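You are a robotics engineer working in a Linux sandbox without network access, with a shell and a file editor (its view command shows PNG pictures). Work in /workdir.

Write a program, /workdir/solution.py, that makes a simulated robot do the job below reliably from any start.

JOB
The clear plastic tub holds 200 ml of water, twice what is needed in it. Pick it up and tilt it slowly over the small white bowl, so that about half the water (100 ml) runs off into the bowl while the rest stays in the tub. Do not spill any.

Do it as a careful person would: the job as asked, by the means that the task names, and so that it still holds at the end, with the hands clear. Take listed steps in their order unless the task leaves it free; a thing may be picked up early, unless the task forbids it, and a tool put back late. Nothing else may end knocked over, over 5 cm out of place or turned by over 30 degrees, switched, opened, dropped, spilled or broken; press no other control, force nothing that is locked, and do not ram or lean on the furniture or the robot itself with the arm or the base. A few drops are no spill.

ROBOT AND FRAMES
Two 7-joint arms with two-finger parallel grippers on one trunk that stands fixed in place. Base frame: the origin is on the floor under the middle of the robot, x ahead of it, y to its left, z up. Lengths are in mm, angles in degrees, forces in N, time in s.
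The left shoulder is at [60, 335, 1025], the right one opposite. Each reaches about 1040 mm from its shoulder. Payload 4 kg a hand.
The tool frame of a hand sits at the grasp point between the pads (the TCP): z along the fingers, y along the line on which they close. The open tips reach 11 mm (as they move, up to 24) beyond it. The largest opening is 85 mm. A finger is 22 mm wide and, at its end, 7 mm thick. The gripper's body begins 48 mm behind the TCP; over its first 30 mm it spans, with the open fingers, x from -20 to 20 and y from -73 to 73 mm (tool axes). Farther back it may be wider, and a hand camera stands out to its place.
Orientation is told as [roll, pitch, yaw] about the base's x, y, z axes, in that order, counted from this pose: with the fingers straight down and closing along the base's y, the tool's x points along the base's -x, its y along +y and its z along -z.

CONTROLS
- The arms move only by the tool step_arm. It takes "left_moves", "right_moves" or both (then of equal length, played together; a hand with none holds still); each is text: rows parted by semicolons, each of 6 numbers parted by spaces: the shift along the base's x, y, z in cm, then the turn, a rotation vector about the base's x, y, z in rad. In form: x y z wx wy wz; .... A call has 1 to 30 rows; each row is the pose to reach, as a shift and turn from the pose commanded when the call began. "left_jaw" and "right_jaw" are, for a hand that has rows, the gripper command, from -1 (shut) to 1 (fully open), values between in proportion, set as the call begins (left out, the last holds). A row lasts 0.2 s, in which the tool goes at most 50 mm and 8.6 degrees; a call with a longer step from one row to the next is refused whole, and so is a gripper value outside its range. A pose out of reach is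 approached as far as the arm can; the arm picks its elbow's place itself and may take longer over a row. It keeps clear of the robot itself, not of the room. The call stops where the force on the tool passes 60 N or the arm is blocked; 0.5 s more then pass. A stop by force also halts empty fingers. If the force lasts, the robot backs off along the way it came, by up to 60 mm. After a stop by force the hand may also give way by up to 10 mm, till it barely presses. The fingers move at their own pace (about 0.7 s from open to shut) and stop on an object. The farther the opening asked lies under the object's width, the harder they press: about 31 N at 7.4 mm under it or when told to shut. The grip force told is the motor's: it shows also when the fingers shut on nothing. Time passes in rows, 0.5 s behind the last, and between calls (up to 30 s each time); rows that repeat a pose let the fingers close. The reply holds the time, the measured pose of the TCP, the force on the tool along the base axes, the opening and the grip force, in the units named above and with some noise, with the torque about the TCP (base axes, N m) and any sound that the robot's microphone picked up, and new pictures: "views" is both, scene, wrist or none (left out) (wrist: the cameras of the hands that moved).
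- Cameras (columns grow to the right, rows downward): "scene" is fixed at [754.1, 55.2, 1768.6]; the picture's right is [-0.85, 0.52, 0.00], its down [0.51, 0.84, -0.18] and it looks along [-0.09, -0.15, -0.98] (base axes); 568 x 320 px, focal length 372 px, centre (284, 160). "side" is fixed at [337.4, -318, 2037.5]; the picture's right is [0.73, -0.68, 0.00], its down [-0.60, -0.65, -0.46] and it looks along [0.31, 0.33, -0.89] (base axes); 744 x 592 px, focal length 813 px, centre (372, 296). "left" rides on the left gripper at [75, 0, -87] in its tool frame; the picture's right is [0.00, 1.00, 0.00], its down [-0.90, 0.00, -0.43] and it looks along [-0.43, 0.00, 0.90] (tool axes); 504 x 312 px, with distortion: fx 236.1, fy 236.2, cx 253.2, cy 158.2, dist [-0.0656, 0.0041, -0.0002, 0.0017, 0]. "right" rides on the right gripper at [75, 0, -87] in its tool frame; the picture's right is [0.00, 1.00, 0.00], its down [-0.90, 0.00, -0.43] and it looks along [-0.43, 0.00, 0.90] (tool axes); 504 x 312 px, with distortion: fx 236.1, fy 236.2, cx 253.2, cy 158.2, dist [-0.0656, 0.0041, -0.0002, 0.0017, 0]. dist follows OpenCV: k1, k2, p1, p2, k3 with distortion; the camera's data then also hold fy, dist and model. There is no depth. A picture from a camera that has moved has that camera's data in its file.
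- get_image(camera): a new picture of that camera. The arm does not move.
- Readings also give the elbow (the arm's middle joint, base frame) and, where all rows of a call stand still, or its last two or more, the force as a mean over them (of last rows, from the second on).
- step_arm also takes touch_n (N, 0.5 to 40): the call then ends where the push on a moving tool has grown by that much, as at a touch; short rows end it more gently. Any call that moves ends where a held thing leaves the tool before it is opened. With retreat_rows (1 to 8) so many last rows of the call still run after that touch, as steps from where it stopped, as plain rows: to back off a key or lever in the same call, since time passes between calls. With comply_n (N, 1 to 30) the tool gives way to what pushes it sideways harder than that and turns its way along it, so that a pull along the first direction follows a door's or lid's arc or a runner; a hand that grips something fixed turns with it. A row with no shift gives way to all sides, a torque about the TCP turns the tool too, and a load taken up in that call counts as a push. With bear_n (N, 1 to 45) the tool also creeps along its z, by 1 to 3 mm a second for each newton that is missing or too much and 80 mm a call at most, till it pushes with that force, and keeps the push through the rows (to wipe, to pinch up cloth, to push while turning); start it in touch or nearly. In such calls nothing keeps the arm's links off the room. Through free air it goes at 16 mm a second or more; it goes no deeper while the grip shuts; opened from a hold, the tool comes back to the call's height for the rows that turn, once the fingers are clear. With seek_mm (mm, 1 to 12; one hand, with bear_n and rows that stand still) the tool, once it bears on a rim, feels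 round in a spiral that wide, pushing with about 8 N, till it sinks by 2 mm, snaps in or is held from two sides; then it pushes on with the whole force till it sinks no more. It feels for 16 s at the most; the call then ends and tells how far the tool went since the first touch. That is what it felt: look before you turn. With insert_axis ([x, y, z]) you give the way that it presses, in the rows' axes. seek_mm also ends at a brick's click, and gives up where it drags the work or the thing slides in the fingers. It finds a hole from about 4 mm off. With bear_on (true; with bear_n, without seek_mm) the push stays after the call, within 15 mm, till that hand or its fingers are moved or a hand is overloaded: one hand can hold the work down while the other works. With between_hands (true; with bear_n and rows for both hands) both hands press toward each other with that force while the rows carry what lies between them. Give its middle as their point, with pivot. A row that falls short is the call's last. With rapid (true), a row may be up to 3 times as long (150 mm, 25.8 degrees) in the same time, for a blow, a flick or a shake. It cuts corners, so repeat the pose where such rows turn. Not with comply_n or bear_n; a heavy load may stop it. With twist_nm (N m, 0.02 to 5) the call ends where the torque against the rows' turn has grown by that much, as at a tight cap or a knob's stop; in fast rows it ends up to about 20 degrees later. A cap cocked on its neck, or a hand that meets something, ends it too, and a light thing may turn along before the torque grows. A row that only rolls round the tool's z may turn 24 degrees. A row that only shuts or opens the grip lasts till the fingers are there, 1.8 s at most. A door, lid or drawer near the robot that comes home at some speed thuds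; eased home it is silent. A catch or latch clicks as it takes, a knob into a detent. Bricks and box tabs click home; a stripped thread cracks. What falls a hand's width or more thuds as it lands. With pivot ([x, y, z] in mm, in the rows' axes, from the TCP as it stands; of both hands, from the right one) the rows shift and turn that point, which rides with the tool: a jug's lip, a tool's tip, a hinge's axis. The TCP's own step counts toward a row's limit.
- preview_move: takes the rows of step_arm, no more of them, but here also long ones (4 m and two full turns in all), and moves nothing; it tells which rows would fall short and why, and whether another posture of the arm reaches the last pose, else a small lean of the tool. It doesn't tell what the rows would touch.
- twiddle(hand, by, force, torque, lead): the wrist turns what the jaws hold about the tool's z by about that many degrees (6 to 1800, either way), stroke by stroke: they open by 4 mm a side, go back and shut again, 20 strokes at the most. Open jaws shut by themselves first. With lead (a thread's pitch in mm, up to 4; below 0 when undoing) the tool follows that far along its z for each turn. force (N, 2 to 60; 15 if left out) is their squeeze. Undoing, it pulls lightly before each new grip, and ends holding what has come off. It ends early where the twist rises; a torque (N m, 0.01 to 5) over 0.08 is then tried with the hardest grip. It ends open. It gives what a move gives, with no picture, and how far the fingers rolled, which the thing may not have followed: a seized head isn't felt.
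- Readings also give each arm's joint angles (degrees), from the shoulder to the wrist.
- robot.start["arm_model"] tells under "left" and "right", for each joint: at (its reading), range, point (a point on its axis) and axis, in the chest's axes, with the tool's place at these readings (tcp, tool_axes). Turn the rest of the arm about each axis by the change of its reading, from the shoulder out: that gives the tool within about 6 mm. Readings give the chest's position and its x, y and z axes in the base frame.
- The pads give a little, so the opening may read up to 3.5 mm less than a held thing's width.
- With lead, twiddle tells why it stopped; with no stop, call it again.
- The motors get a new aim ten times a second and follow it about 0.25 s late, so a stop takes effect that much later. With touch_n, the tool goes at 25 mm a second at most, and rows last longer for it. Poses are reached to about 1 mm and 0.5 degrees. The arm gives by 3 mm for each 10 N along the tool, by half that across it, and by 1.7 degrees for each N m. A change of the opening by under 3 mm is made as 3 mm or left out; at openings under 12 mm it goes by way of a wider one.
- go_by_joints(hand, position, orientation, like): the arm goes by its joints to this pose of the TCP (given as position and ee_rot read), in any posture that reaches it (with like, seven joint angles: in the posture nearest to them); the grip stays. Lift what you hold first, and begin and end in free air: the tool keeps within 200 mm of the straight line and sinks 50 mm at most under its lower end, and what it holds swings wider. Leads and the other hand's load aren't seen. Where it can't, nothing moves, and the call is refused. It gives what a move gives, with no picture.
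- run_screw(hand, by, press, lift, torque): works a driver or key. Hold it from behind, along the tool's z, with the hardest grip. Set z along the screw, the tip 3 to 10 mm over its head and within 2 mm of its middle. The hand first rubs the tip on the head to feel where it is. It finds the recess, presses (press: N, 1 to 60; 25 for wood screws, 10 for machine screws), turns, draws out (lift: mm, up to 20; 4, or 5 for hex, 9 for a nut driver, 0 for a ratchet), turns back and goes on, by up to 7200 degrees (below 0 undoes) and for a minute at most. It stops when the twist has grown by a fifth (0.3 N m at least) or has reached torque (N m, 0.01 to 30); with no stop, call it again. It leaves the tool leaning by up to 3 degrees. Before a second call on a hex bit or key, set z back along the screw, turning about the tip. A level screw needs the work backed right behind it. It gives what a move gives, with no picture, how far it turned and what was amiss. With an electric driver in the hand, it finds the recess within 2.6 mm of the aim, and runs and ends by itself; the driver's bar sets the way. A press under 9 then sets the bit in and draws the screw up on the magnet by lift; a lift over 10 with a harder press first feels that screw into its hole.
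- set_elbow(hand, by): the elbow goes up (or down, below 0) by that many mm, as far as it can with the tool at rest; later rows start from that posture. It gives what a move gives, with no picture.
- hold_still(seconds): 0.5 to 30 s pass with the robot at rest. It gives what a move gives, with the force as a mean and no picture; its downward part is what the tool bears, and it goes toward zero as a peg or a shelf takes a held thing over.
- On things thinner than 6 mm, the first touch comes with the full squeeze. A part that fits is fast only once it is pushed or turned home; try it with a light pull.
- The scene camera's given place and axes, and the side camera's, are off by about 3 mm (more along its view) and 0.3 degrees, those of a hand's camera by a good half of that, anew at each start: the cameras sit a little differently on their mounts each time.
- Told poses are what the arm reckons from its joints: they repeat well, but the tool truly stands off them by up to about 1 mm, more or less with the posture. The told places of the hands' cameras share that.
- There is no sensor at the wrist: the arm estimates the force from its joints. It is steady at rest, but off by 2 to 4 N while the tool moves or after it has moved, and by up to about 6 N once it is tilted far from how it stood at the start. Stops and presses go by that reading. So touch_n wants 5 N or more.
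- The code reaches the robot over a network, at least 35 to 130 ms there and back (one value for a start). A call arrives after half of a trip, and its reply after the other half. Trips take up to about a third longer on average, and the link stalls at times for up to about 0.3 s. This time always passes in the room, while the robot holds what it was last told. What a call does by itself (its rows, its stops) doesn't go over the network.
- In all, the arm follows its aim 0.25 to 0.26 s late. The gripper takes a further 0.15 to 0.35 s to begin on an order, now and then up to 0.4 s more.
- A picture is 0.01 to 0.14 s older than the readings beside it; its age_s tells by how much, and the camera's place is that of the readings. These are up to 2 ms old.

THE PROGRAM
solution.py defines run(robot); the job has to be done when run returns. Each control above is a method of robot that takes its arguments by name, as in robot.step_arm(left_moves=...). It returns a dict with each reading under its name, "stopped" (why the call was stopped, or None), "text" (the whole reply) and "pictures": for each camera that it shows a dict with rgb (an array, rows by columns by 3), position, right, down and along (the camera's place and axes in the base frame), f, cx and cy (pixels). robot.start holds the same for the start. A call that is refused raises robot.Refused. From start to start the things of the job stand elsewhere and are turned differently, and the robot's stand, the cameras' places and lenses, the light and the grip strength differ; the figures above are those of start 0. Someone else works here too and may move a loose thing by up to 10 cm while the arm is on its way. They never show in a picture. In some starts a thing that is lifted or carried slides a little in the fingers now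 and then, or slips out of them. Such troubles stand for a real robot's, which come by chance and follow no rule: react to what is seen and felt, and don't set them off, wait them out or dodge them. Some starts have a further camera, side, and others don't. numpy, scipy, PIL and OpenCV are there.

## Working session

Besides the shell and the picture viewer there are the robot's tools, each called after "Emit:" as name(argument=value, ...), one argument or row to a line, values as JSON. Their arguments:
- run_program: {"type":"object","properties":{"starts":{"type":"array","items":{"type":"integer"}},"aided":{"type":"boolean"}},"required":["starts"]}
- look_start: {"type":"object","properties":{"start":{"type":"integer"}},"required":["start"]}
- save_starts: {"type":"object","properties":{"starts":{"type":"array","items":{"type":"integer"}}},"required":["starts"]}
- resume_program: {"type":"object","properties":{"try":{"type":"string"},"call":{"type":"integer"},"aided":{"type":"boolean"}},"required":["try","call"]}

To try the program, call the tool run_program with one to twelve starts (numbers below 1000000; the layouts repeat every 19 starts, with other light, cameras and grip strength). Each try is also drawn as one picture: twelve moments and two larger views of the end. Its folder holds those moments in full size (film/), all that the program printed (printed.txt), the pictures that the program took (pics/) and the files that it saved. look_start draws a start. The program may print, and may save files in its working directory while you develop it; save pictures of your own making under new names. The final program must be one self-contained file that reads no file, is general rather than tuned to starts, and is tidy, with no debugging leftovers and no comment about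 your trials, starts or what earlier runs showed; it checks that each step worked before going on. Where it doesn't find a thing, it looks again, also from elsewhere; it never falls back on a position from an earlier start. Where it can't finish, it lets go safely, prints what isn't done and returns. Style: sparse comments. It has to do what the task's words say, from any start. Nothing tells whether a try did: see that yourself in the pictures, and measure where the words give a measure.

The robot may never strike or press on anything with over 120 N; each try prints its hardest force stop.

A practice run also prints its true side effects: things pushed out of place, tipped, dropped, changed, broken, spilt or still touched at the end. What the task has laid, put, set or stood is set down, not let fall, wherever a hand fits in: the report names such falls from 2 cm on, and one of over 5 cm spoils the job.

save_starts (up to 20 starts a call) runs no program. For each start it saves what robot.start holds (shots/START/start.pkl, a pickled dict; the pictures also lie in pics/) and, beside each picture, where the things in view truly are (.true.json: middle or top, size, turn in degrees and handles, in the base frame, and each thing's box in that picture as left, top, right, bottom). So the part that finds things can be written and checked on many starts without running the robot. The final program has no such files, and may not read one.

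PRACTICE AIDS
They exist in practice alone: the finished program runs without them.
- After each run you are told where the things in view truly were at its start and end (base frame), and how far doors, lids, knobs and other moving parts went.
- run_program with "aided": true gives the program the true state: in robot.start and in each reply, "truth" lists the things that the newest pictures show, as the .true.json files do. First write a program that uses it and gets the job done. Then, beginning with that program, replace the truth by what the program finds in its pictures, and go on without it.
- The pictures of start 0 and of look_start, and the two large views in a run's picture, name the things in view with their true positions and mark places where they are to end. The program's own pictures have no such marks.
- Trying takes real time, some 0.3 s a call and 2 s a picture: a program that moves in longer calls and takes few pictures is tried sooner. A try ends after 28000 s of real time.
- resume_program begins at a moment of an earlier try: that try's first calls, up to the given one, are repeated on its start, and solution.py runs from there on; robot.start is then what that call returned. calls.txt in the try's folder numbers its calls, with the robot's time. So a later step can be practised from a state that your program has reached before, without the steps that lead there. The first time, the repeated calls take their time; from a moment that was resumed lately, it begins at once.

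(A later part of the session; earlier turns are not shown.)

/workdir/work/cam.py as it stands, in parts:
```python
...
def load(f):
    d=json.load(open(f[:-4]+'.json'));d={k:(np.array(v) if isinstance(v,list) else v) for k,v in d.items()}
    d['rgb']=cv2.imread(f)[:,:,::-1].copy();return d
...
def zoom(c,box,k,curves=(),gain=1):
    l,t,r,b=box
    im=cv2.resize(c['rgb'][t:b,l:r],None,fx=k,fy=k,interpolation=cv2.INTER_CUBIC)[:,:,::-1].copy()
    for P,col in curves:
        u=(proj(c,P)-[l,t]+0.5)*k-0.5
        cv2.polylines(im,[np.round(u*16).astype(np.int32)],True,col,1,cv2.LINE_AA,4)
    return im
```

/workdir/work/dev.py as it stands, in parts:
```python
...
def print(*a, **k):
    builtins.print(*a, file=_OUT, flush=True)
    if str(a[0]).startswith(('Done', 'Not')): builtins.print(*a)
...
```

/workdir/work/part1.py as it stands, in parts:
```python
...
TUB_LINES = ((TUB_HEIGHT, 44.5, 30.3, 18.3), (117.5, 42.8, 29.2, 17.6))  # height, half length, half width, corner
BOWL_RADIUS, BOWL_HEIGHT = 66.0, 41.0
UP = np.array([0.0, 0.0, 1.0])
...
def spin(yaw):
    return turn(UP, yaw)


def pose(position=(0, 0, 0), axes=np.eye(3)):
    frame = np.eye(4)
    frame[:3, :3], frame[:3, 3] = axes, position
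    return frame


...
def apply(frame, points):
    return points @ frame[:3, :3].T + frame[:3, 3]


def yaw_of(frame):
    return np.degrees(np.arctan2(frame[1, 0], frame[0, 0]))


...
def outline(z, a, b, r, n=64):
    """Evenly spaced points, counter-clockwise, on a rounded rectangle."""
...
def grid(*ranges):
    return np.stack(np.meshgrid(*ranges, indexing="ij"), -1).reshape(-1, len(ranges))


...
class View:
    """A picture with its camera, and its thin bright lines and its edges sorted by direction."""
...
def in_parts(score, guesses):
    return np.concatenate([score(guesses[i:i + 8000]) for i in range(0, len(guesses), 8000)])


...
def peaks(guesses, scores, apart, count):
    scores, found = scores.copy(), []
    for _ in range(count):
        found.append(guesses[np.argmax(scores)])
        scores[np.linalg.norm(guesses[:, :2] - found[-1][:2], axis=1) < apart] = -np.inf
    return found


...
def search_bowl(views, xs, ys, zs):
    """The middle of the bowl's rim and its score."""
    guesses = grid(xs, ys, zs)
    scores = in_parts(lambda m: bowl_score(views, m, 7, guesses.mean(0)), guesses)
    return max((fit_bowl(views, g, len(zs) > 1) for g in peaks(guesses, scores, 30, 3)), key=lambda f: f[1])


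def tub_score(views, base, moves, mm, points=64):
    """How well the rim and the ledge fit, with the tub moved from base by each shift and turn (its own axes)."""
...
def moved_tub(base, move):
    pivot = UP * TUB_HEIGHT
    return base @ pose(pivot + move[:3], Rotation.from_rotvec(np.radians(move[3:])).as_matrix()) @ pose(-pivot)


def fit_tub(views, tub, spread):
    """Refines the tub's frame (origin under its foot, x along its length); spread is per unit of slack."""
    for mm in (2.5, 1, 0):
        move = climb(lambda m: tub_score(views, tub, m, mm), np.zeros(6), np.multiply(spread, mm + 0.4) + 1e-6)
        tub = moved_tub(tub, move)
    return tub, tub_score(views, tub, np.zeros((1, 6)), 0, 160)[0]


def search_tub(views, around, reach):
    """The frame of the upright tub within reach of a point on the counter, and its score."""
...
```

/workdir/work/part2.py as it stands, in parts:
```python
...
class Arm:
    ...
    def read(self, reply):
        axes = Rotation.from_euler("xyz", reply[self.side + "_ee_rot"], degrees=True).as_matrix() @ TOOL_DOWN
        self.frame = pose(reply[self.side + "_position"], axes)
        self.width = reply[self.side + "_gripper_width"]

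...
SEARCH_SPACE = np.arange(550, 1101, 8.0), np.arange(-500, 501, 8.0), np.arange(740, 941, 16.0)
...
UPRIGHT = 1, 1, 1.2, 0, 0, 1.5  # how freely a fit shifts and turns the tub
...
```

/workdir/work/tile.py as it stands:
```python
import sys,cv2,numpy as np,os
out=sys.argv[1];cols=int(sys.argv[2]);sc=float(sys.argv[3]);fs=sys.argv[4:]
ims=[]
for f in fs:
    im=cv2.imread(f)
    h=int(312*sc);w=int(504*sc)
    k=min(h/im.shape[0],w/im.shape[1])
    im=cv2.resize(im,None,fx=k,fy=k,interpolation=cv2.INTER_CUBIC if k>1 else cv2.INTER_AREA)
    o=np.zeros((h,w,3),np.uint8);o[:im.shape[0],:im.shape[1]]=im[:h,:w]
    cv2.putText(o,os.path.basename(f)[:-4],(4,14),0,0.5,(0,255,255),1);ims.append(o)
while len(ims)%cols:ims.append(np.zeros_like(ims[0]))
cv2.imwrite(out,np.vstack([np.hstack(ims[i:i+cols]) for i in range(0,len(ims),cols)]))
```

View /workdir/work/v12.png

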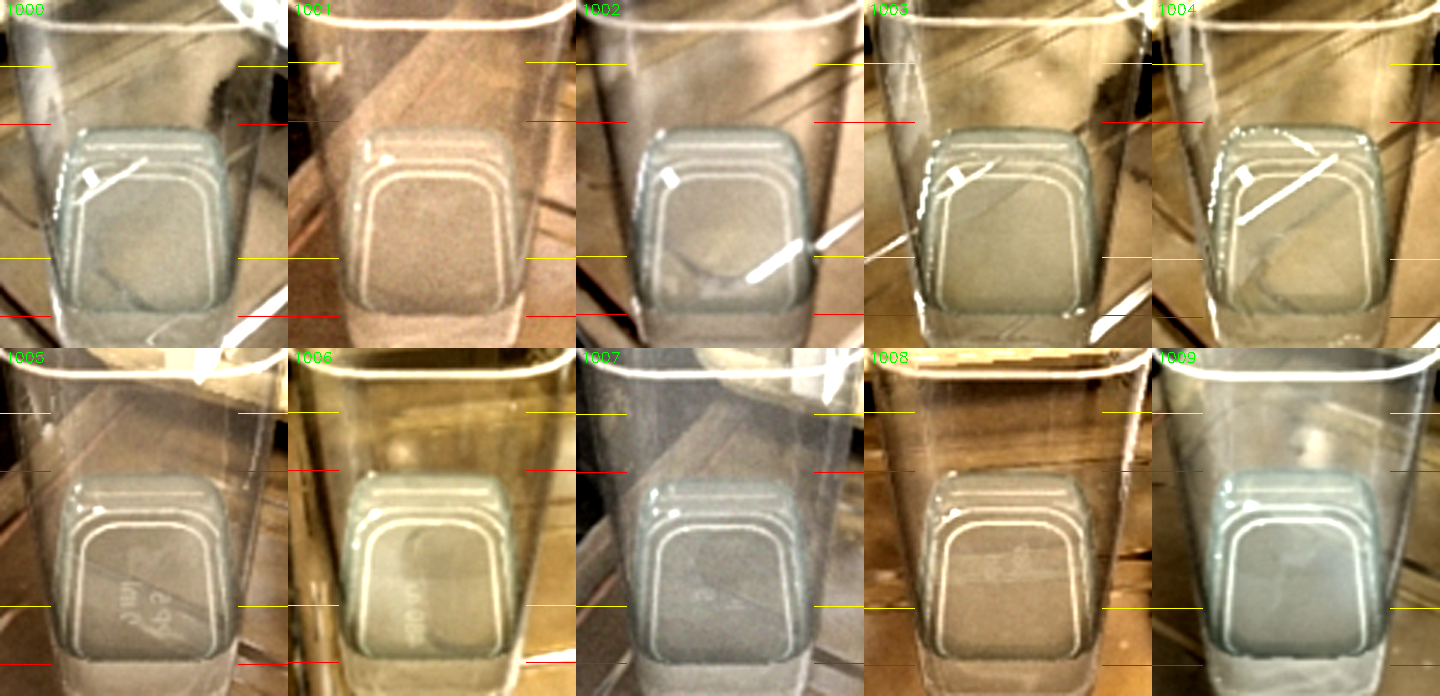

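Emit:
run_program(
  starts=[1010,1011,1012,1013,1014,1015,1016,1017,1018,1019,1020,1021],
)

```text
start 1010: the program ran to its end; ended at 144 s after 71 calls; force stops 0; side effects: none; picture: runs/013_start1010/film.png
truly, at the start (base frame, mm): food tub middle [782.0, 56.0, 867.0], turned 80.0 degrees; small bowl middle [841.0, -90.0, 821.0], turned -175.0 degrees
truly, at the end (base frame, mm): food tub middle [794.0, 54.0, 867.0], turned 24.0 degrees; small bowl middle [841.0, -90.0, 821.0], turned -175.0 degrees; cup peg middle [942.0, 148.0, 886.0], turned -90.0 degrees; heater spout middle [1120.0, -267.0, 940.0], turned to 0.0 degrees (shut 0.0, open 16.0); deep plate middle [1061.0, -45.0, 941.0], turned -86.0 degrees; vacuum flask middle [1023.0, 160.0, 967.0], turned 153.0 degrees; drip tray spout middle [1052.0, -159.0, 805.0], turned to -0.0 degrees (shut -30.0, open 30.0); flask cap middle [1030.0, 103.0, 849.0], turned -90.0 degrees; hot water lever middle [1132.0, -202.0, 1171.0], turned to 0.0 degrees (shut 0.0, open 80.0)
truly, parts that move: heater spout turns from 0 (shut) to 16 (open) degrees: 0 at the start, 0 to 0 on the way, 0 at the end; drip tray spout turns from -30 (shut) to 30 (open) degrees: -0 at the start, -0 to -0 on the way, -0 at the end; hot water lever turns from 0 (shut) to 80 (open) degrees: 0 at the start, 0 to 0 on the way, 0 at the end; top sink drawer slides from 0 (shut) to 340 (open) mm: 0 at the start, 0 to 0 on the way, 0 at the end; right burner knob turns from 0 (shut) to 150 (open) degrees: 0 at the start, 0 to 0 on the way, 0 at the end; middle sink drawer slides from 0 (shut) to 340 (open) mm: 0 at the start, 0 to 0 on the way, 0 at the end
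Done. About 96 ml were poured and 110 ml are in the tub.

start 1011: the program ran to its end; ended at 121 s after 65 calls; force stops 0; side effects: none; picture: runs/013_start1011/film.png
truly, at the start (base frame, mm): food tub middle [888.0, 163.0, 867.0], turned -180.0 degrees; small bowl middle [853.0, 10.0, 821.0], turned -164.0 degrees
truly, at the end (base frame, mm): food tub middle [888.0, 163.0, 867.0], turned -180.0 degrees; small bowl middle [853.0, 10.0, 821.0], turned -164.0 degrees; cup peg middle [992.0, 148.0, 886.0], turned -90.0 degrees; vacuum flask middle [1073.0, 159.0, 967.0], turned 153.0 degrees; flask cap middle [1080.0, 103.0, 849.0], turned -90.0 degrees; deep plate middle [1111.0, -45.0, 941.0], turned -86.0 degrees; right burner knob middle [804.0, 311.0, 625.0], turned to 0.0 degrees (shut 0.0, open 150.0); drip tray spout middle [1102.0, -160.0, 805.0], turned to -0.0 degrees (shut -30.0, open 30.0); dish rack middle [1120.0, 32.0, 903.0], turned -90.0 degrees
truly, parts that move: drip tray spout turns from -30 (shut) to 30 (open) degrees: -0 at the start, -0 to -0 on the way, -0 at the end; right burner knob turns from 0 (shut) to 150 (open) degrees: 0 at the start, 0 to 0 on the way, 0 at the end; top sink drawer slides from 0 (shut) to 340 (open) mm: 0 at the start, 0 to 0 on the way, 0 at the end
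Done. About 101 ml were poured and 102 ml are in the tub.

start 1012: the program ran to its end; ended at 149 s after 79 calls; force stops 0; side effects: none; picture: runs/013_start1012/film.png
truly, at the start (base frame, mm): food tub middle [846.0, 63.0, 867.0], turned 20.0 degrees; small bowl middle [855.0, -90.0, 821.0], turned -108.0 degrees
truly, at the end (base frame, mm): food tub middle [838.0, 36.0, 867.0], turned -24.0 degrees; small bowl middle [855.0, -90.0, 821.0], turned -108.0 degrees; cup peg middle [992.0, 148.0, 886.0], turned -90.0 degrees; vacuum flask middle [1073.0, 159.0, 967.0], turned 153.0 degrees; flask cap middle [1080.0, 103.0, 849.0], turned -90.0 degrees
truly, parts that move: top sink drawer slides from 0 (shut) to 340 (open) mm: 0 at the start, 0 to 0 on the way, 0 at the end; right burner knob turns from 0 (shut) to 150 (open) degrees: 0 at the start, 0 to 0 on the way, 0 at the end; drip tray spout turns from -30 (shut) to 30 (open) degrees: -0 at the start, -0 to -0 on the way, -0 at the end; middle sink drawer slides from 0 (shut) to 340 (open) mm: 0 at the start, 0 to 0 on the way, 0 at the end; heater spout turns from 0 (shut) to 16 (open) degrees: 0 at the start, 0 to 0 on the way, 0 at the end
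Done. About 100 ml were poured and 101 ml are in the tub.

start 1013: the program ran to its end; ended at 151 s after 77 calls; force stops 0; side effects: none; picture: runs/013_start1013/film.png
truly, at the start (base frame, mm): food tub middle [872.0, 68.0, 867.0], turned 83.0 degrees; small bowl middle [942.0, -93.0, 821.0], turned -5.0 degrees
truly, at the end (base frame, mm): food tub middle [887.0, 63.0, 867.0], turned 27.0 degrees; small bowl middle [942.0, -93.0, 821.0], turned -5.0 degrees; cup peg middle [1042.0, 148.0, 886.0], turned -90.0 degrees; heater spout middle [1220.0, -267.0, 940.0], turned to 0.0 degrees (shut 0.0, open 16.0); deep plate middle [1161.0, -45.0, 941.0], turned -86.0 degrees; vacuum flask middle [1123.0, 160.0, 967.0], turned 153.0 degrees; drip tray spout middle [1152.0, -159.0, 805.0], turned to -0.0 degrees (shut -30.0, open 30.0); flask cap middle [1130.0, 103.0, 849.0], turned -90.0 degrees
truly, parts that move: heater spout turns from 0 (shut) to 16 (open) degrees: 0 at the start, 0 to 0 on the way, 0 at the end; drip tray spout turns from -30 (shut) to 30 (open) degrees: -0 at the start, -0 to -0 on the way, -0 at the end; top sink drawer slides from 0 (shut) to 340 (open) mm: 0 at the start, 0 to 0 on the way, 0 at the end; right burner knob turns from 0 (shut) to 150 (open) degrees: 0 at the start, 0 to 0 on the way, 0 at the end; middle sink drawer slides from 0 (shut) to 340 (open) mm: 0 at the start, 0 to 0 on the way, 0 at the end
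Done. About 103 ml were poured and 98 ml are in the tub.

start 1014: the program ran to its end; ended at 122 s after 65 calls; force stops 0; side effects: none; picture: runs/013_start1014/film.png
truly, at the start (base frame, mm): food tub middle [847.0, 104.0, 867.0], turned -31.0 degrees; small bowl middle [819.0, -63.0, 821.0], turned 53.0 degrees
truly, at the end (base frame, mm): food tub middle [847.0, 105.0, 867.0], turned -32.0 degrees; small bowl middle [819.0, -63.0, 821.0], turned 53.0 degrees; cup peg middle [942.0, 148.0, 886.0], turned -90.0 degrees; vacuum flask middle [1023.0, 159.0, 967.0], turned 153.0 degrees; flask cap middle [1030.0, 103.0, 849.0], turned -90.0 degrees; right burner knob middle [754.0, 311.0, 625.0], turned to 0.0 degrees (shut 0.0, open 150.0); dish rack middle [1070.0, 32.0, 903.0], turned -90.0 degrees; heater spout middle [1120.0, -267.0, 940.0], turned to 0.0 degrees (shut 0.0, open 16.0); deep plate middle [1061.0, -45.0, 941.0], turned -86.0 degrees; drip tray spout middle [1052.0, -160.0, 805.0], turned to -0.0 degrees (shut -30.0, open 30.0)
truly, parts that move: drip tray spout turns from -30 (shut) to 30 (open) degrees: -0 at the start, -0 to -0 on the way, -0 at the end; heater spout turns from 0 (shut) to 16 (open) degrees: 0 at the start, 0 to 0 on the way, 0 at the end; top sink drawer slides from 0 (shut) to 340 (open) mm: 0 at the start, 0 to 0 on the way, 0 at the end; right burner knob turns from 0 (shut) to 150 (open) degrees: 0 at the start, 0 to 0 on the way, 0 at the end; middle sink drawer slides from 0 (shut) to 340 (open) mm: 0 at the start, 0 to 0 on the way, 0 at the end; water temperature dial turns from -55 (shut) to 55 (open) degrees: -15 at the start, -15 to -15 on the way, -15 at the end
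Done. About 104 ml were poured and 96 ml are in the tub.

start 1015: the program ran to its end; ended at 128 s after 65 calls; force stops 0; side effects: none; picture: runs/013_start1015/film.png
truly, at the start (base frame, mm): food tub middle [908.0, 158.0, 867.0], turned 38.0 degrees; small bowl middle [918.0, -38.0, 821.0], turned -108.0 degrees
truly, at the end (base frame, mm): food tub middle [908.0, 159.0, 867.0], turned 38.0 degrees; small bowl middle [918.0, -38.0, 821.0], turned -108.0 degrees; cup peg middle [1042.0, 198.0, 886.0], turned -90.0 degrees; vacuum flask middle [1123.0, 209.0, 967.0], turned 153.0 degrees; deep plate middle [1161.0, 5.0, 941.0], turned -86.0 degrees; flask cap middle [1130.0, 153.0, 849.0], turned -90.0 degrees; dish rack middle [1170.0, 82.0, 903.0], turned -90.0 degrees; top sink drawer middle [1014.0, 80.0, 666.0], slid to 0.0 (shut 0.0, open 340.0); deep plate middle [1200.0, 6.0, 943.0], turned -87.0 degrees; heater spout middle [1220.0, -217.0, 940.0], turned to 0.0 degrees (shut 0.0, open 16.0); drip tray middle [1160.0, 80.0, 817.0], turned -90.0 degrees
truly, parts that move: heater spout turns from 0 (shut) to 16 (open) degrees: 0 at the start, 0 to 0 on the way, 0 at the end; top sink drawer slides from 0 (shut) to 340 (open) mm: 0 at the start, 0 to 0 on the way, 0 at the end; right burner knob turns from 0 (shut) to 150 (open) degrees: 0 at the start, 0 to 0 on the way, 0 at the end; drip tray spout turns from -30 (shut) to 30 (open) degrees: -0 at the start, -0 to -0 on the way, -0 at the end; middle sink drawer slides from 0 (shut) to 340 (open) mm: 0 at the start, 0 to 0 on the way, 0 at the end; water temperature dial turns from -55 (shut) to 55 (open) degrees: -15 at the start, -15 to -15 on the way,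 -15 at the end
Done. About 92 ml were poured and 109 ml are in the tub.

start 1016: the program ran to its end; ended at 80 s after 47 calls; force stops 0; side effects: none; picture: runs/013_start1016/film.png
truly, at the start (base frame, mm): food tub middle [920.0, 141.0, 867.0], turned -108.0 degrees; small bowl middle [867.0, -78.0, 821.0], turned 122.0 degrees
truly, at the end (base frame, mm): food tub middle [920.0, 141.0, 867.0], turned -108.0 degrees; small bowl middle [867.0, -78.0, 821.0], turned 122.0 degrees; cup peg middle [992.0, 148.0, 886.0], turned -90.0 degrees; vacuum flask middle [1073.0, 160.0, 967.0], turned 153.0 degrees; deep plate middle [1111.0, -45.0, 941.0], turned -86.0 degrees; flask cap middle [1080.0, 103.0, 849.0], turned -90.0 degrees; dish rack middle [1120.0, 32.0, 903.0], turned -90.0 degrees; heater spout middle [1170.0, -267.0, 940.0], turned to 0.0 degrees (shut 0.0, open 16.0); deep plate middle [1150.0, -44.0, 943.0], turned -87.0 degrees
truly, parts that move: heater spout turns from 0 (shut) to 16 (open) degrees: 0 at the start, 0 to 0 on the way, 0 at the end; top sink drawer slides from 0 (shut) to 340 (open) mm: 0 at the start, 0 to 0 on the way, 0 at the end; right burner knob turns from 0 (shut) to 150 (open) degrees: 0 at the start, 0 to 0 on the way, 0 at the end
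Not done: the tub is not seen standing. About 0 ml were poured and 200 ml are in the tub.

start 1017: the program ran to its end; ended at 137 s after 71 calls; force stops 0; side effects: none; picture: runs/013_start1017/film.png
truly, at the start (base frame, mm): food tub middle [841.0, 128.0, 867.0], turned 96.0 degrees; small bowl middle [904.0, -27.0, 821.0], turned 173.0 degrees
truly, at the end (base frame, mm): food tub middle [856.0, 129.0, 867.0], turned 130.0 degrees; small bowl middle [904.0, -27.0, 821.0], turned 173.0 degrees; cup peg middle [992.0, 148.0, 886.0], turned -90.0 degrees; vacuum flask middle [1073.0, 159.0, 967.0], turned 153.0 degrees; deep plate middle [1111.0, -45.0, 941.0], turned -86.0 degrees; right burner knob middle [804.0, 311.0, 625.0], turned to 0.0 degrees (shut 0.0, open 150.0); heater spout middle [1170.0, -267.0, 940.0], turned to 0.0 degrees (shut 0.0, open 16.0); flask cap middle [1080.0, 103.0, 849.0], turned -90.0 degrees; drip tray spout middle [1102.0, -160.0, 805.0], turned to -0.0 degrees (shut -30.0, open 30.0); deep plate middle [1150.0, -44.0, 943.0], turned -87.0 degrees
truly, parts that move: heater spout turns from 0 (shut) to 16 (open) degrees: 0 at the start, 0 to 0 on the way, 0 at the end; drip tray spout turns from -30 (shut) to 30 (open) degrees: -0 at the start, -0 to -0 on the way, -0 at the end; top sink drawer slides from 0 (shut) to 340 (open) mm: 0 at the start, 0 to 0 on the way, 0 at the end; right burner knob turns from 0 (shut) to 150 (open) degrees: 0 at the start, 0 to 0 on the way, 0 at the end; middle sink drawer slides from 0 (shut) to 340 (open) mm: 0 at the start, 0 to 0 on the way, 0 at the end
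Done. About 101 ml were poured and 103 ml are in the tub.

start 1018: the program ran to its end; ended at 128 s after 71 calls; force stops 0; side effects: none; picture: runs/013_start1018/film.png
truly, at the start (base frame, mm): food tub middle [912.0, 154.0, 867.0], turned 172.0 degrees; small bowl middle [885.0, -71.0, 821.0], turned -128.0 degrees
truly, at the end (base frame, mm): food tub middle [912.0, 154.0, 867.0], turned 171.0 degrees; small bowl middle [885.0, -71.0, 821.0], turned -128.0 degrees; cup peg middle [992.0, 148.0, 886.0], turned -90.0 degrees; vacuum flask middle [1073.0, 160.0, 967.0], turned 153.0 degrees; flask cap middle [1080.0, 103.0, 849.0], turned -90.0 degrees; right burner knob middle [804.0, 312.0, 625.0], turned to 0.0 degrees (shut 0.0, open 150.0); heater spout middle [1170.0, -267.0, 940.0], turned to 0.0 degrees (shut 0.0, open 16.0); dish rack middle [1120.0, 32.0, 903.0], turned -90.0 degrees; deep plate middle [1111.0, -45.0, 941.0], turned -86.0 degrees; drip tray spout middle [1102.0, -159.0, 805.0], turned to -0.0 degrees (shut -30.0, open 30.0); hot water lever middle [1182.0, -202.0, 1171.0], turned to 0.0 degrees (shut 0.0, open 80.0); top sink drawer middle [964.0, 30.0, 666.0], slid to 0.0 (shut 0.0, open 340.0); drip tray middle [1110.0, 31.0, 817.0], turned -90.0 degrees
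truly, parts that move: heater spout turns from 0 (shut) to 16 (open) degrees: 0 at the start, 0 to 0 on the way, 0 at the end; drip tray spout turns from -30 (shut) to 30 (open) degrees: -0 at the start, -0 to -0 on the way, -0 at the end; hot water lever turns from 0 (shut) to 80 (open) degrees: 0 at the start, 0 to 0 on the way, 0 at the end; top sink drawer slides from 0 (shut) to 340 (open) mm: 0 at the start, 0 to 0 on the way, 0 at the end; right burner knob turns from 0 (shut) to 150 (open) degrees: 0 at the start, 0 to 0 on the way, 0 at the end; middle sink drawer slides from 0 (shut) to 340 (open) mm: 0 at the start, 0 to 0 on the way, 0 at the end; spray trigger turns from 0 (shut) to 24 (open) degrees: -0 at the start, -0 to -0 on the way, -0 at the end; water temperature dial turns from -55 (shut) to 55 (open) degrees: -15 at the start, -15 to -15 on the way, -15 at the end
Done. About 102 ml were poured and 97 ml are in the tub.

start 1019: the program ran to its end; ended at 143 s after 71 calls; force stops 0; side effects: none; picture: runs/013_start1019/film.png
truly, at the start (base frame, mm): food tub middle [814.0, 142.0, 867.0], turned -70.0 degrees; small bowl middle [844.0, -7.0, 821.0], turned 102.0 degrees
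truly, at the end (base frame, mm): food tub middle [820.0, 145.0, 867.0], turned -45.0 degrees; small bowl middle [844.0, -7.0, 821.0], turned 102.0 degrees; cup peg middle [942.0, 148.0, 886.0], turned -90.0 degrees; vacuum flask middle [1023.0, 159.0, 967.0], turned 153.0 degrees; deep plate middle [1061.0, -45.0, 941.0], turned -86.0 degrees; right burner knob middle [754.0, 311.0, 625.0], turned to 0.0 degrees (shut 0.0, open 150.0); flask cap middle [1030.0, 103.0, 849.0], turned -90.0 degrees; drip tray spout middle [1052.0, -160.0, 805.0], turned to -0.0 degrees (shut -30.0, open 30.0); heater spout middle [1120.0, -267.0, 940.0], turned to 0.0 degrees (shut 0.0, open 16.0); deep plate middle [1100.0, -44.0, 943.0], turned -87.0 degrees; hot water lever middle [1132.0, -202.0, 1171.0], turned to 0.0 degrees (shut 0.0, open 80.0); frying pan middle [863.0, 576.0, 791.0], turned -170.0 degrees
truly, parts that move: heater spout turns from 0 (shut) to 16 (open) degrees: 0 at the start, 0 to 0 on the way, 0 at the end; hot water lever turns from 0 (shut) to 80 (open) degrees: 0 at the start, 0 to 0 on the way, 0 at the end; drip tray spout turns from -30 (shut) to 30 (open) degrees: -0 at the start, -0 to -0 on the way, -0 at the end; top sink drawer slides from 0 (shut) to 340 (open) mm: 0 at the start, 0 to 0 on the way, 0 at the end; right burner knob turns from 0 (shut) to 150 (open) degrees: 0 at the start, 0 to 0 on the way, 0 at the end; water temperature dial turns from -55 (shut) to 55 (open) degrees: -15 at the start, -15 to -15 on the way, -15 at the end
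Done. About 91 ml were poured and 112 ml are in the tub.

start 1020: the program ran to its end; ended at 179 s after 97 calls; force stops 0; side effects: none; picture: runs/013_start1020/film.png
truly, at the start (base frame, mm): food tub middle [849.0, 141.0, 867.0], turned -104.0 degrees; small bowl middle [910.0, -44.0, 821.0], turned -169.0 degrees
truly, at the end (base frame, mm): food tub middle [863.0, 139.0, 867.0], turned -154.0 degrees; small bowl middle [910.0, -44.0, 821.0], turned -169.0 degrees; cup peg middle [992.0, 148.0, 886.0], turned -90.0 degrees; vacuum flask middle [1073.0, 159.0, 967.0], turned 153.0 degrees; deep plate middle [1111.0, -45.0, 941.0], turned -86.0 degrees; heater spout middle [1170.0, -267.0, 940.0], turned to 0.0 degrees (shut 0.0, open 16.0); flask cap middle [1080.0, 103.0, 849.0], turned -90.0 degrees; drip tray spout middle [1102.0, -160.0, 805.0], turned to -0.0 degrees (shut -30.0, open 30.0); deep plate middle [1150.0, -44.0, 943.0], turned -87.0 degrees; dish rack middle [1120.0, 32.0, 903.0], turned -90.0 degrees; top sink drawer middle [964.0, 30.0, 666.0], slid to 0.0 (shut 0.0, open 340.0)
truly, parts that move: heater spout turns from 0 (shut) to 16 (open) degrees: 0 at the start, 0 to 0 on the way, 0 at the end; drip tray spout turns from -30 (shut) to 30 (open) degrees: -0 at the start, -0 to -0 on the way, -0 at the end; right burner knob turns from 0 (shut) to 150 (open) degrees: 0 at the start, 0 to 0 on the way, 0 at the end; top sink drawer slides from 0 (shut) to 340 (open) mm: 0 at the start, 0 to 0 on the way, 0 at the end; middle sink drawer slides from 0 (shut) to 340 (open) mm: 0 at the start, 0 to 0 on the way, 0 at the end
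Done. About 102 ml were poured and 101 ml are in the tub.

start 1021: the program ran to its end; ended at 151 s after 83 calls; force stops 0; side effects: none; picture: runs/013_start1021/film.png
truly, at the start (base frame, mm): food tub middle [833.0, 148.0, 867.0], turned -88.0 degrees; small bowl middle [867.0, -84.0, 821.0], turned 180.0 degrees
truly, at the end (base frame, mm): food tub middle [849.0, 149.0, 867.0], turned -45.0 degrees; small bowl middle [867.0, -84.0, 821.0], turned 180.0 degrees; cup peg middle [992.0, 148.0, 886.0], turned -90.0 degrees; vacuum flask middle [1073.0, 159.0, 967.0], turned 153.0 degrees; right burner knob middle [804.0, 311.0, 625.0], turned to 0.0 degrees (shut 0.0, open 150.0); flask cap middle [1080.0, 103.0, 849.0], turned -90.0 degrees; heater spout middle [1170.0, -267.0, 940.0], turned to 0.0 degrees (shut 0.0, open 16.0); drip tray spout middle [1102.0, -160.0, 805.0], turned to -0.0 degrees (shut -30.0, open 30.0)
truly, parts that move: heater spout turns from 0 (shut) to 16 (open) degrees: 0 at the start, 0 to 0 on the way, 0 at the end; drip tray spout turns from -30 (shut) to 30 (open) degrees: -0 at the start, -0 to -0 on the way, -0 at the end; right burner knob turns from 0 (shut) to 150 (open) degrees: 0 at the start, 0 to 0 on the way, 0 at the end; top sink drawer slides from 0 (shut) to 340 (open) mm: 0 at the start, 0 to 0 on the way, 0 at the end
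Done. About 97 ml were poured and 102 ml are in the tub.
```

```bash
cd /workdir; cp solution.py work/final_v1.py; cat runs/013_start1016/calls.txt | tr '\n' ';'; ls runs/013_start1016/pics | grep png | tr '\n' ' '; python work/tile.py work/t1.png 3 0.9 $(ls runs/013_start1016/pics/*_left.png | sed -n 2,10p)
```

```text
1 0.1 s get_image;2 0.1 s get_image;3 5.2 s go_by_joints;4 13.7 s go_by_joints;5 13.7 s get_image;6 13.8 s get_image;7 18.5 s get_image;8 21.0 s step_arm;9 21.0 s get_image;10 22.7 s get_image;11 22.7 s get_image;12 25.0 s step_arm;13 27.2 s step_arm;14 27.3 s get_image;15 27.3 s get_image;16 34.2 s step_arm;17 34.2 s get_image;18 35.6 s get_image;19 35.7 s get_image;20 38.1 s step_arm;21 40.2 s step_arm;22 40.3 s get_image;23 40.4 s get_image;24 47.3 s step_arm;25 47.3 s get_image;26 48.7 s get_image;27 48.8 s get_image;28 51.1 s step_arm;29 53.3 s step_arm;30 53.4 s get_image;31 53.4 s get_image;32 60.6 s step_arm;33 60.6 s get_image;34 62.1 s get_image;35 62.2 s get_image;36 64.5 s step_arm;37 66.7 s step_arm;38 66.8 s get_image;39 66.8 s get_image;40 73.7 s step_arm;41 73.7 s get_image;42 75.1 s get_image;43 75.2 s get_image;44 77.7 s step_arm;45 79.8 s step_arm;46 80.1 s get_image;47 80.1 s get_image;000_left.png 000_right.png 000_scene.png 000_side.png 001_scene.png 002_side.png 007_left.png 008_right.png 009_right.png 012_left.png 013_scene.png 014_side.png 017_left.png 018_right.png 021_left.png 022_scene.png 023_side.png 026_left.png 027_right.png 030_left.png 031_scene.png 032_side.png 035_left.png 036_right.png 039_left.png 040_scene.png 041_side.png 044_left.png 045_right.png 048_left.png 049_scene.png 050_side.png 053_left.png 054_right.png 
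```

View /workdir/work/t1.png

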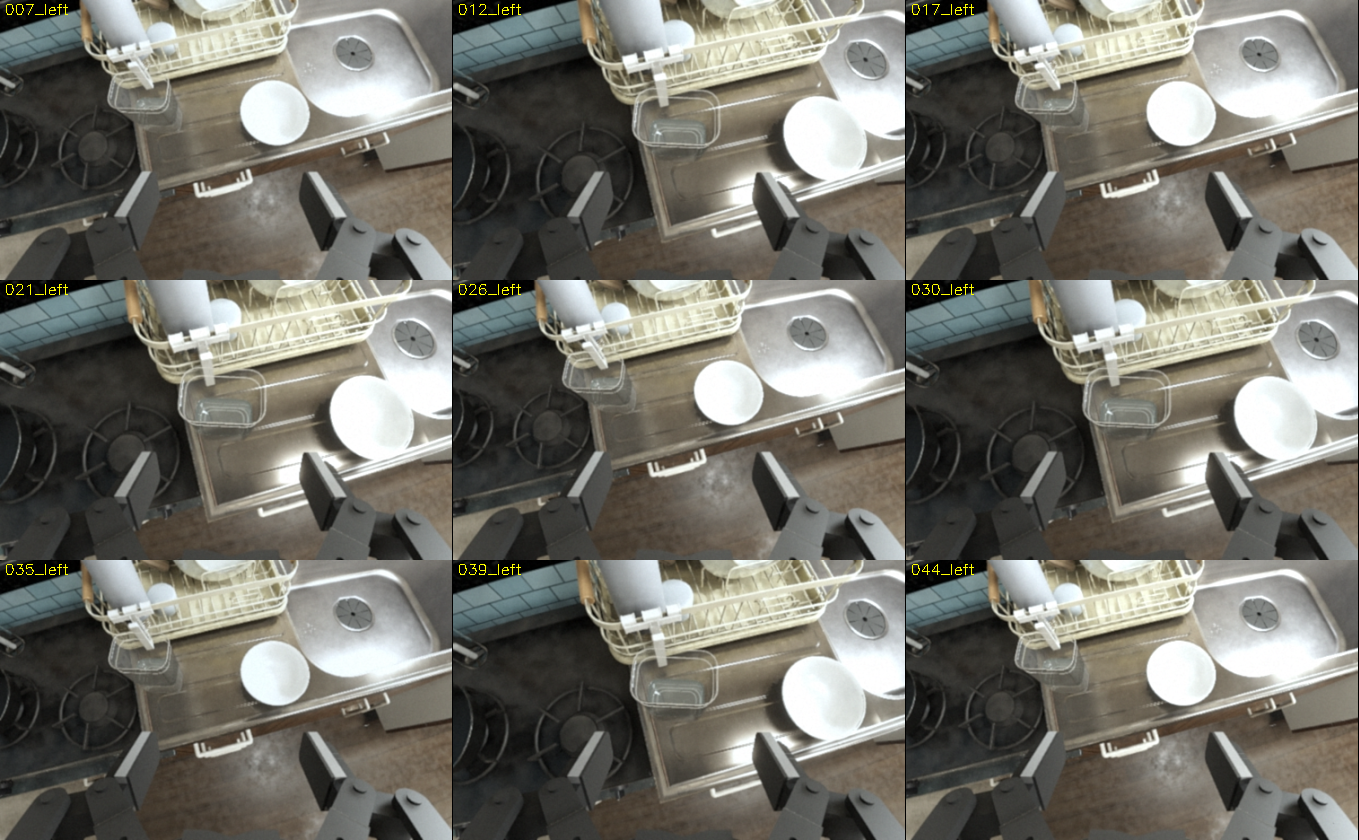

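```bash
cd /workdir && cat > work/r1016.py <<'E'
import sys,glob,json
exec(open('work/part1.py').read()+open('work/part2.py').read())
exec(open('work/cam.py').read())
d='runs/013_start1016/pics/'
for l,r,top in (('007','008','012'),('017','018','021'),('026','027','030'),('035','036','039')):
    views=[View(load(d+l+'_left.png')),View(load(d+r+'_right.png'))]
    m,s=search_bowl(views,*SEARCH_SPACE)
    foot=m-UP*BOWL_HEIGHT
    tub,sc=search_tub(views[:1],foot,380)
    print('bowl',m.round(1),round(s,2),'tub',tub[:3,3].round(1),round(yaw_of(tub)),round(sc,3))
    v=View(load(d+top+'_left.png'))
    t2,s2=search_tub([v],np.r_[tub[:2,3],foot[2]],130)
    print('   top',t2[:3,3].round(1),round(yaw_of(t2)),round(s2,3))
    t3,s3=fit_tub([v],pose((920,141,800),spin(-108)),UPRIGHT)
    print('   top, free z',t3[:3,3].round(1),round(yaw_of(t3)),round(s3,3))
c=load(d+'012_left.png')
cv2.imwrite('work/t1.png',np.hstack([zoom(c,(180,70,320,190),5),zoom(c,(180,70,320,190),5,[(apply(t3,outline(*L)),(0,0,255)) for L in TUB_LINES])]))
E
python work/r1016.py
```

```text
bowl [867.4 -77.7 841.4] 0.59 tub [919.1 137.2 800.4] 74 0.305
   top [919.9 141.5 800.4] 73 0.278
   top, free z [921.6 139.3 793.9] -108 0.433
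bowl [867.1 -78.  841.7] 0.6 tub [918.5 136.2 800.7] 74 0.312
   top [919.6 141.2 800.7] 71 0.262
   top, free z [921.4 139.2 793.8] -108 0.442
bowl [867.1 -78.3 842. ] 0.6 tub [918.6 135.9 801. ] 74 0.297
   top [920.1 140.9 801. ] 73 0.268
   top, free z [921.9 139.3 794.3] -108 0.446
bowl [867.3 -78.2 842.1] 0.6 tub [919.2 136.2 801.1] 74 0.299
   top [920.1 142.  801.1] 72 0.265
   top, free z [922.1 140.1 794.2] -108 0.432
```

View /workdir/work/t1.png

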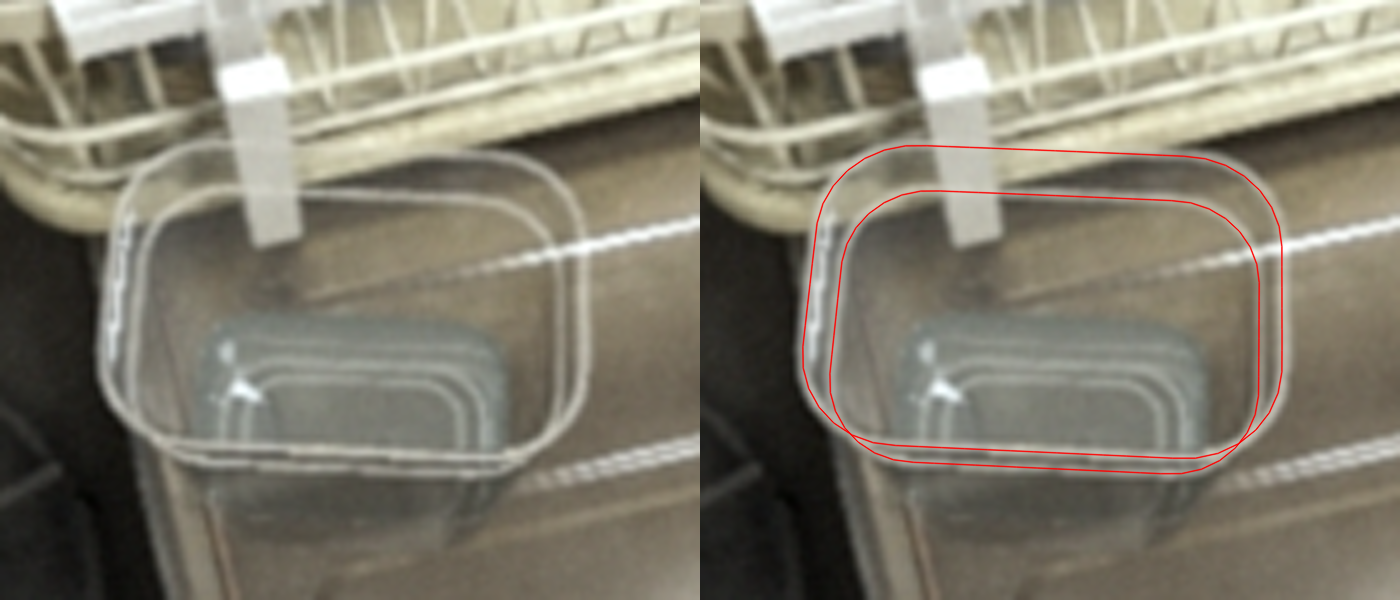

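```bash
cd /workdir && nproc && cat > work/stat1.py <<'E'
import sys,glob,json
from multiprocessing import Pool
exec(open('work/part1.py').read()+open('work/part2.py').read())
exec(open('work/cam.py').read())
cv2.setNumThreads(1)
def search2(views, around, reach, spread):
    base = pose(around)
    steps = np.arange(-reach, reach + 1, 5.0)
    moves = grid(steps, steps, [0], [0], [0], np.arange(-90, 90, 10))
    moves = moves[np.hypot(moves[:, 0], moves[:, 1]) <= reach]
    scores = in_parts(lambda m: tub_score(views, base, m, 3, 28), moves)
    fits = [fit_tub(views, moved_tub(base, m), spread) for m in peaks(moves, scores, 12, 5)]
    return sorted(fits, key=lambda f: -f[1])
def one(d):
    L=sorted(glob.glob(d+'/pics/*_left.png'));R=sorted(glob.glob(d+'/pics/*_right.png'))
    views=[View(load(L[1])),View(load(R[1]))]
    m,s=search_bowl(views,*SEARCH_SPACE);foot=m-UP*BOWL_HEIGHT
    out=f'{d[5:]:14s} bowl z {m[2]:.0f} {s:.2f} |'
    for k,(v,reach) in enumerate(((views[0],380),(View(load(L[2])),130))):
        for spread in ((1,1,0,0,0,2),(1,1,1.5,0,0,2)):
            fits=search2([v],foot,reach,spread)
            t,sc=fits[0]
            other=[f[1] for f in fits if np.linalg.norm(f[0][:2,3]-t[:2,3])>35]
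            out+=f' {sc:.2f} z{t[2,3]-800:+5.1f} ({max(other,default=0):.2f})'
        foot=np.r_[t[:2,3],foot[2]];out+=' |'
    return out
if __name__=='__main__':
    ds=sorted(glob.glob('runs/01[0-3]_start*'))
    with Pool(4) as p:
        for o in p.imap(one,ds):print(o,flush=True)
E
OMP_NUM_THREADS=1 OPENBLAS_NUM_THREADS=1 python work/stat1.py
```

```text
2
010_start40    bowl z 845 0.58 | 0.36 z +3.7 (0.23) 0.49 z -4.4 (0.27) | 0.38 z +3.7 (0.24) 0.52 z -2.0 (0.26) |
010_start41    bowl z 843 0.61 | 0.50 z +1.7 (0.26) 0.52 z -0.7 (0.27) | 0.49 z +1.7 (0.24) 0.54 z -0.4 (0.24) |
010_start42    bowl z 838 0.60 | 0.42 z -2.5 (0.29) 0.42 z -3.4 (0.29) | 0.54 z -2.5 (0.23) 0.54 z -3.1 (0.23) |
010_start45    bowl z 840 0.58 | 0.30 z -0.6 (0.23) 0.40 z -8.7 (0.28) | 0.38 z -0.6 (0.25) 0.54 z -6.3 (0.26) |
010_start48    bowl z 842 0.59 | 0.42 z +1.2 (0.22) 0.52 z -4.8 (0.24) | 0.40 z +1.2 (0.23) 0.53 z -3.5 (0.24) |
010_start50    bowl z 842 0.59 | 0.49 z +0.6 (0.27) 0.49 z +0.3 (0.29) | 0.61 z +0.6 (0.20) 0.61 z +0.7 (0.27) |
010_start51    bowl z 840 0.58 | 0.63 z -1.0 (0.29) 0.63 z -1.3 (0.30) | 0.61 z -1.0 (0.24) 0.61 z -1.0 (0.25) |
010_start52    bowl z 841 0.60 | 0.48 z -0.2 (0.27) 0.50 z -2.9 (0.29) | 0.44 z -0.2 (0.23) 0.48 z -2.8 (0.29) |
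010_start53    bowl z 836 0.55 | 0.50 z -4.5 (0.28) 0.51 z -5.9 (0.32) | 0.63 z -4.5 (0.25) 0.63 z -4.0 (0.29) |
010_start54    bowl z 842 0.55 | 0.50 z +0.6 (0.27) 0.54 z +4.1 (0.29) | 0.42 z +0.6 (0.22) 0.56 z +5.2 (0.27) |
010_start56    bowl z 837 0.61 | 0.55 z -3.9 (0.28) 0.55 z -3.4 (0.28) | 0.49 z -3.9 (0.21) 0.52 z -1.8 (0.25) |
010_start6     bowl z 843 0.60 | 0.51 z +2.0 (0.25) 0.54 z -0.9 (0.26) | 0.50 z +2.0 (0.24) 0.55 z -0.3 (0.24) |
011_start58    bowl z 839 0.55 | 0.48 z -1.8 (0.28) 0.50 z -4.9 (0.29) | 0.56 z -1.8 (0.33) 0.56 z -2.0 (0.33) |
011_start61    bowl z 842 0.65 | 0.45 z +0.9 (0.30) 0.45 z +1.2 (0.33) | 0.54 z +0.9 (0.23) 0.54 z +1.3 (0.24) |
011_start64    bowl z 841 0.57 | 0.33 z +0.2 (0.27) 0.33 z +2.0 (0.32) | 0.40 z +0.2 (0.19) 0.48 z +4.0 (0.24) |
011_start68    bowl z 839 0.60 | 0.38 z -2.4 (0.23) 0.39 z -0.8 (0.23) | 0.40 z -2.4 (0.20) 0.46 z +0.4 (0.22) |
011_start71    bowl z 840 0.54 | 0.40 z -0.8 (0.23) 0.42 z -4.0 (0.25) | 0.39 z -0.8 (0.21) 0.40 z -2.1 (0.26) |
011_start75    bowl z 843 0.61 | 0.50 z +2.0 (0.28) 0.51 z +0.2 (0.28) | 0.60 z +2.0 (0.20) 0.60 z +1.7 (0.24) |
012_start1000  bowl z 842 0.61 | 0.41 z +1.4 (0.26) 0.45 z -2.4 (0.28) | 0.49 z +1.4 (0.21) 0.57 z -2.0 (0.21) |
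012_start1001  bowl z 840 0.57 | 0.47 z -1.0 (0.25) 0.55 z -5.5 (0.26) | 0.45 z -1.0 (0.23) 0.52 z -3.8 (0.25) |
012_start1002  bowl z 839 0.57 | 0.49 z -2.2 (0.26) 0.50 z -4.1 (0.26) | 0.46 z -2.2 (0.22) 0.46 z -2.1 (0.28) |
012_start1003  bowl z 838 0.49 | 0.45 z -3.3 (0.25) 0.48 z -0.1 (0.31) | 0.38 z -3.3 (0.21) 0.62 z +2.1 (0.29) |
012_start1004  bowl z 842 0.65 | 0.45 z +0.9 (0.26) 0.49 z -2.9 (0.31) | 0.47 z +0.9 (0.21) 0.54 z -2.2 (0.24) |
012_start1005  bowl z 843 0.64 | 0.33 z +2.2 (0.26) 0.34 z -0.1 (0.32) | 0.44 z +2.2 (0.28) 0.44 z +1.7 (0.29) |
012_start1006  bowl z 840 0.61 | 0.52 z -0.6 (0.30) 0.52 z -0.1 (0.30) | 0.51 z -0.6 (0.22) 0.53 z +1.0 (0.22) |
012_start1007  bowl z 841 0.59 | 0.38 z -0.4 (0.29) 0.38 z -0.7 (0.35) | 0.43 z -0.4 (0.20) 0.46 z +1.3 (0.20) |
012_start1008  bowl z 842 0.62 | 0.45 z +1.3 (0.23) 0.49 z -3.0 (0.23) | 0.52 z +1.3 (0.31) 0.55 z -0.4 (0.31) |
012_start1009  bowl z 837 0.51 | 0.52 z -3.9 (0.25) 0.52 z -2.4 (0.32) | 0.47 z -3.9 (0.23) 0.51 z -1.4 (0.28) |
013_start1010  bowl z 841 0.53 | 0.42 z +0.4 (0.23) 0.44 z -2.4 (0.23) | 0.42 z +0.4 (0.24) 0.46 z -2.3 (0.24) |
013_start1011  bowl z 843 0.52 | 0.38 z +1.7 (0.26) 0.39 z +4.5 (0.26) | 0.51 z +1.7 (0.23) 0.52 z +2.9 (0.22) |
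013_start1012  bowl z 839 0.59 | 0.46 z -2.3 (0.29) 0.46 z -2.5 (0.33) | 0.61 z -2.3 (0.22) 0.62 z -1.2 (0.25) |
013_start1013  bowl z 841 0.59 | 0.54 z +0.4 (0.27) 0.54 z -0.4 (0.29) | 0.55 z +0.4 (0.24) 0.55 z +0.8 (0.25) |
013_start1014  bowl z 841 0.64 | 0.43 z +0.3 (0.29) 0.43 z -0.1 (0.35) | 0.59 z +0.3 (0.23) 0.59 z +0.1 (0.25) |
013_start1015  bowl z 842 0.63 | 0.50 z +1.0 (0.26) 0.50 z -0.3 (0.27) | 0.60 z +1.0 (0.24) 0.60 z +0.4 (0.27) |
013_start1016  bowl z 841 0.59 | 0.30 z +0.4 (0.25) 0.37 z -7.2 (0.29) | 0.28 z +0.4 (0.19) 0.43 z -6.2 (0.20) |
013_start1017  bowl z 843 0.63 | 0.58 z +1.7 (0.21) 0.58 z +1.9 (0.21) | 0.58 z +1.7 (0.23) 0.59 z +2.5 (0.24) |
013_start1018  bowl z 838 0.56 | 0.42 z -2.7 (0.26) 0.42 z -4.5 (0.27) | 0.51 z -2.7 (0.26) 0.51 z -3.0 (0.29) |
013_start1019  bowl z 839 0.64 | 0.47 z -1.8 (0.28) 0.47 z -1.6 (0.29) | 0.58 z -1.8 (0.21) 0.60 z -0.3 (0.26) |
013_start1020  bowl z 841 0.65 | 0.54 z -0.5 (0.24) 0.58 z -3.4 (0.25) | 0.54 z -0.5 (0.24) 0.59 z -2.7 (0.26) |
013_start1021  bowl z 842 0.59 | 0.40 z +1.5 (0.25) 0.45 z -3.6 (0.27) | 0.34 z +1.5 (0.22) 0.41 z -2.4 (0.27) |
```

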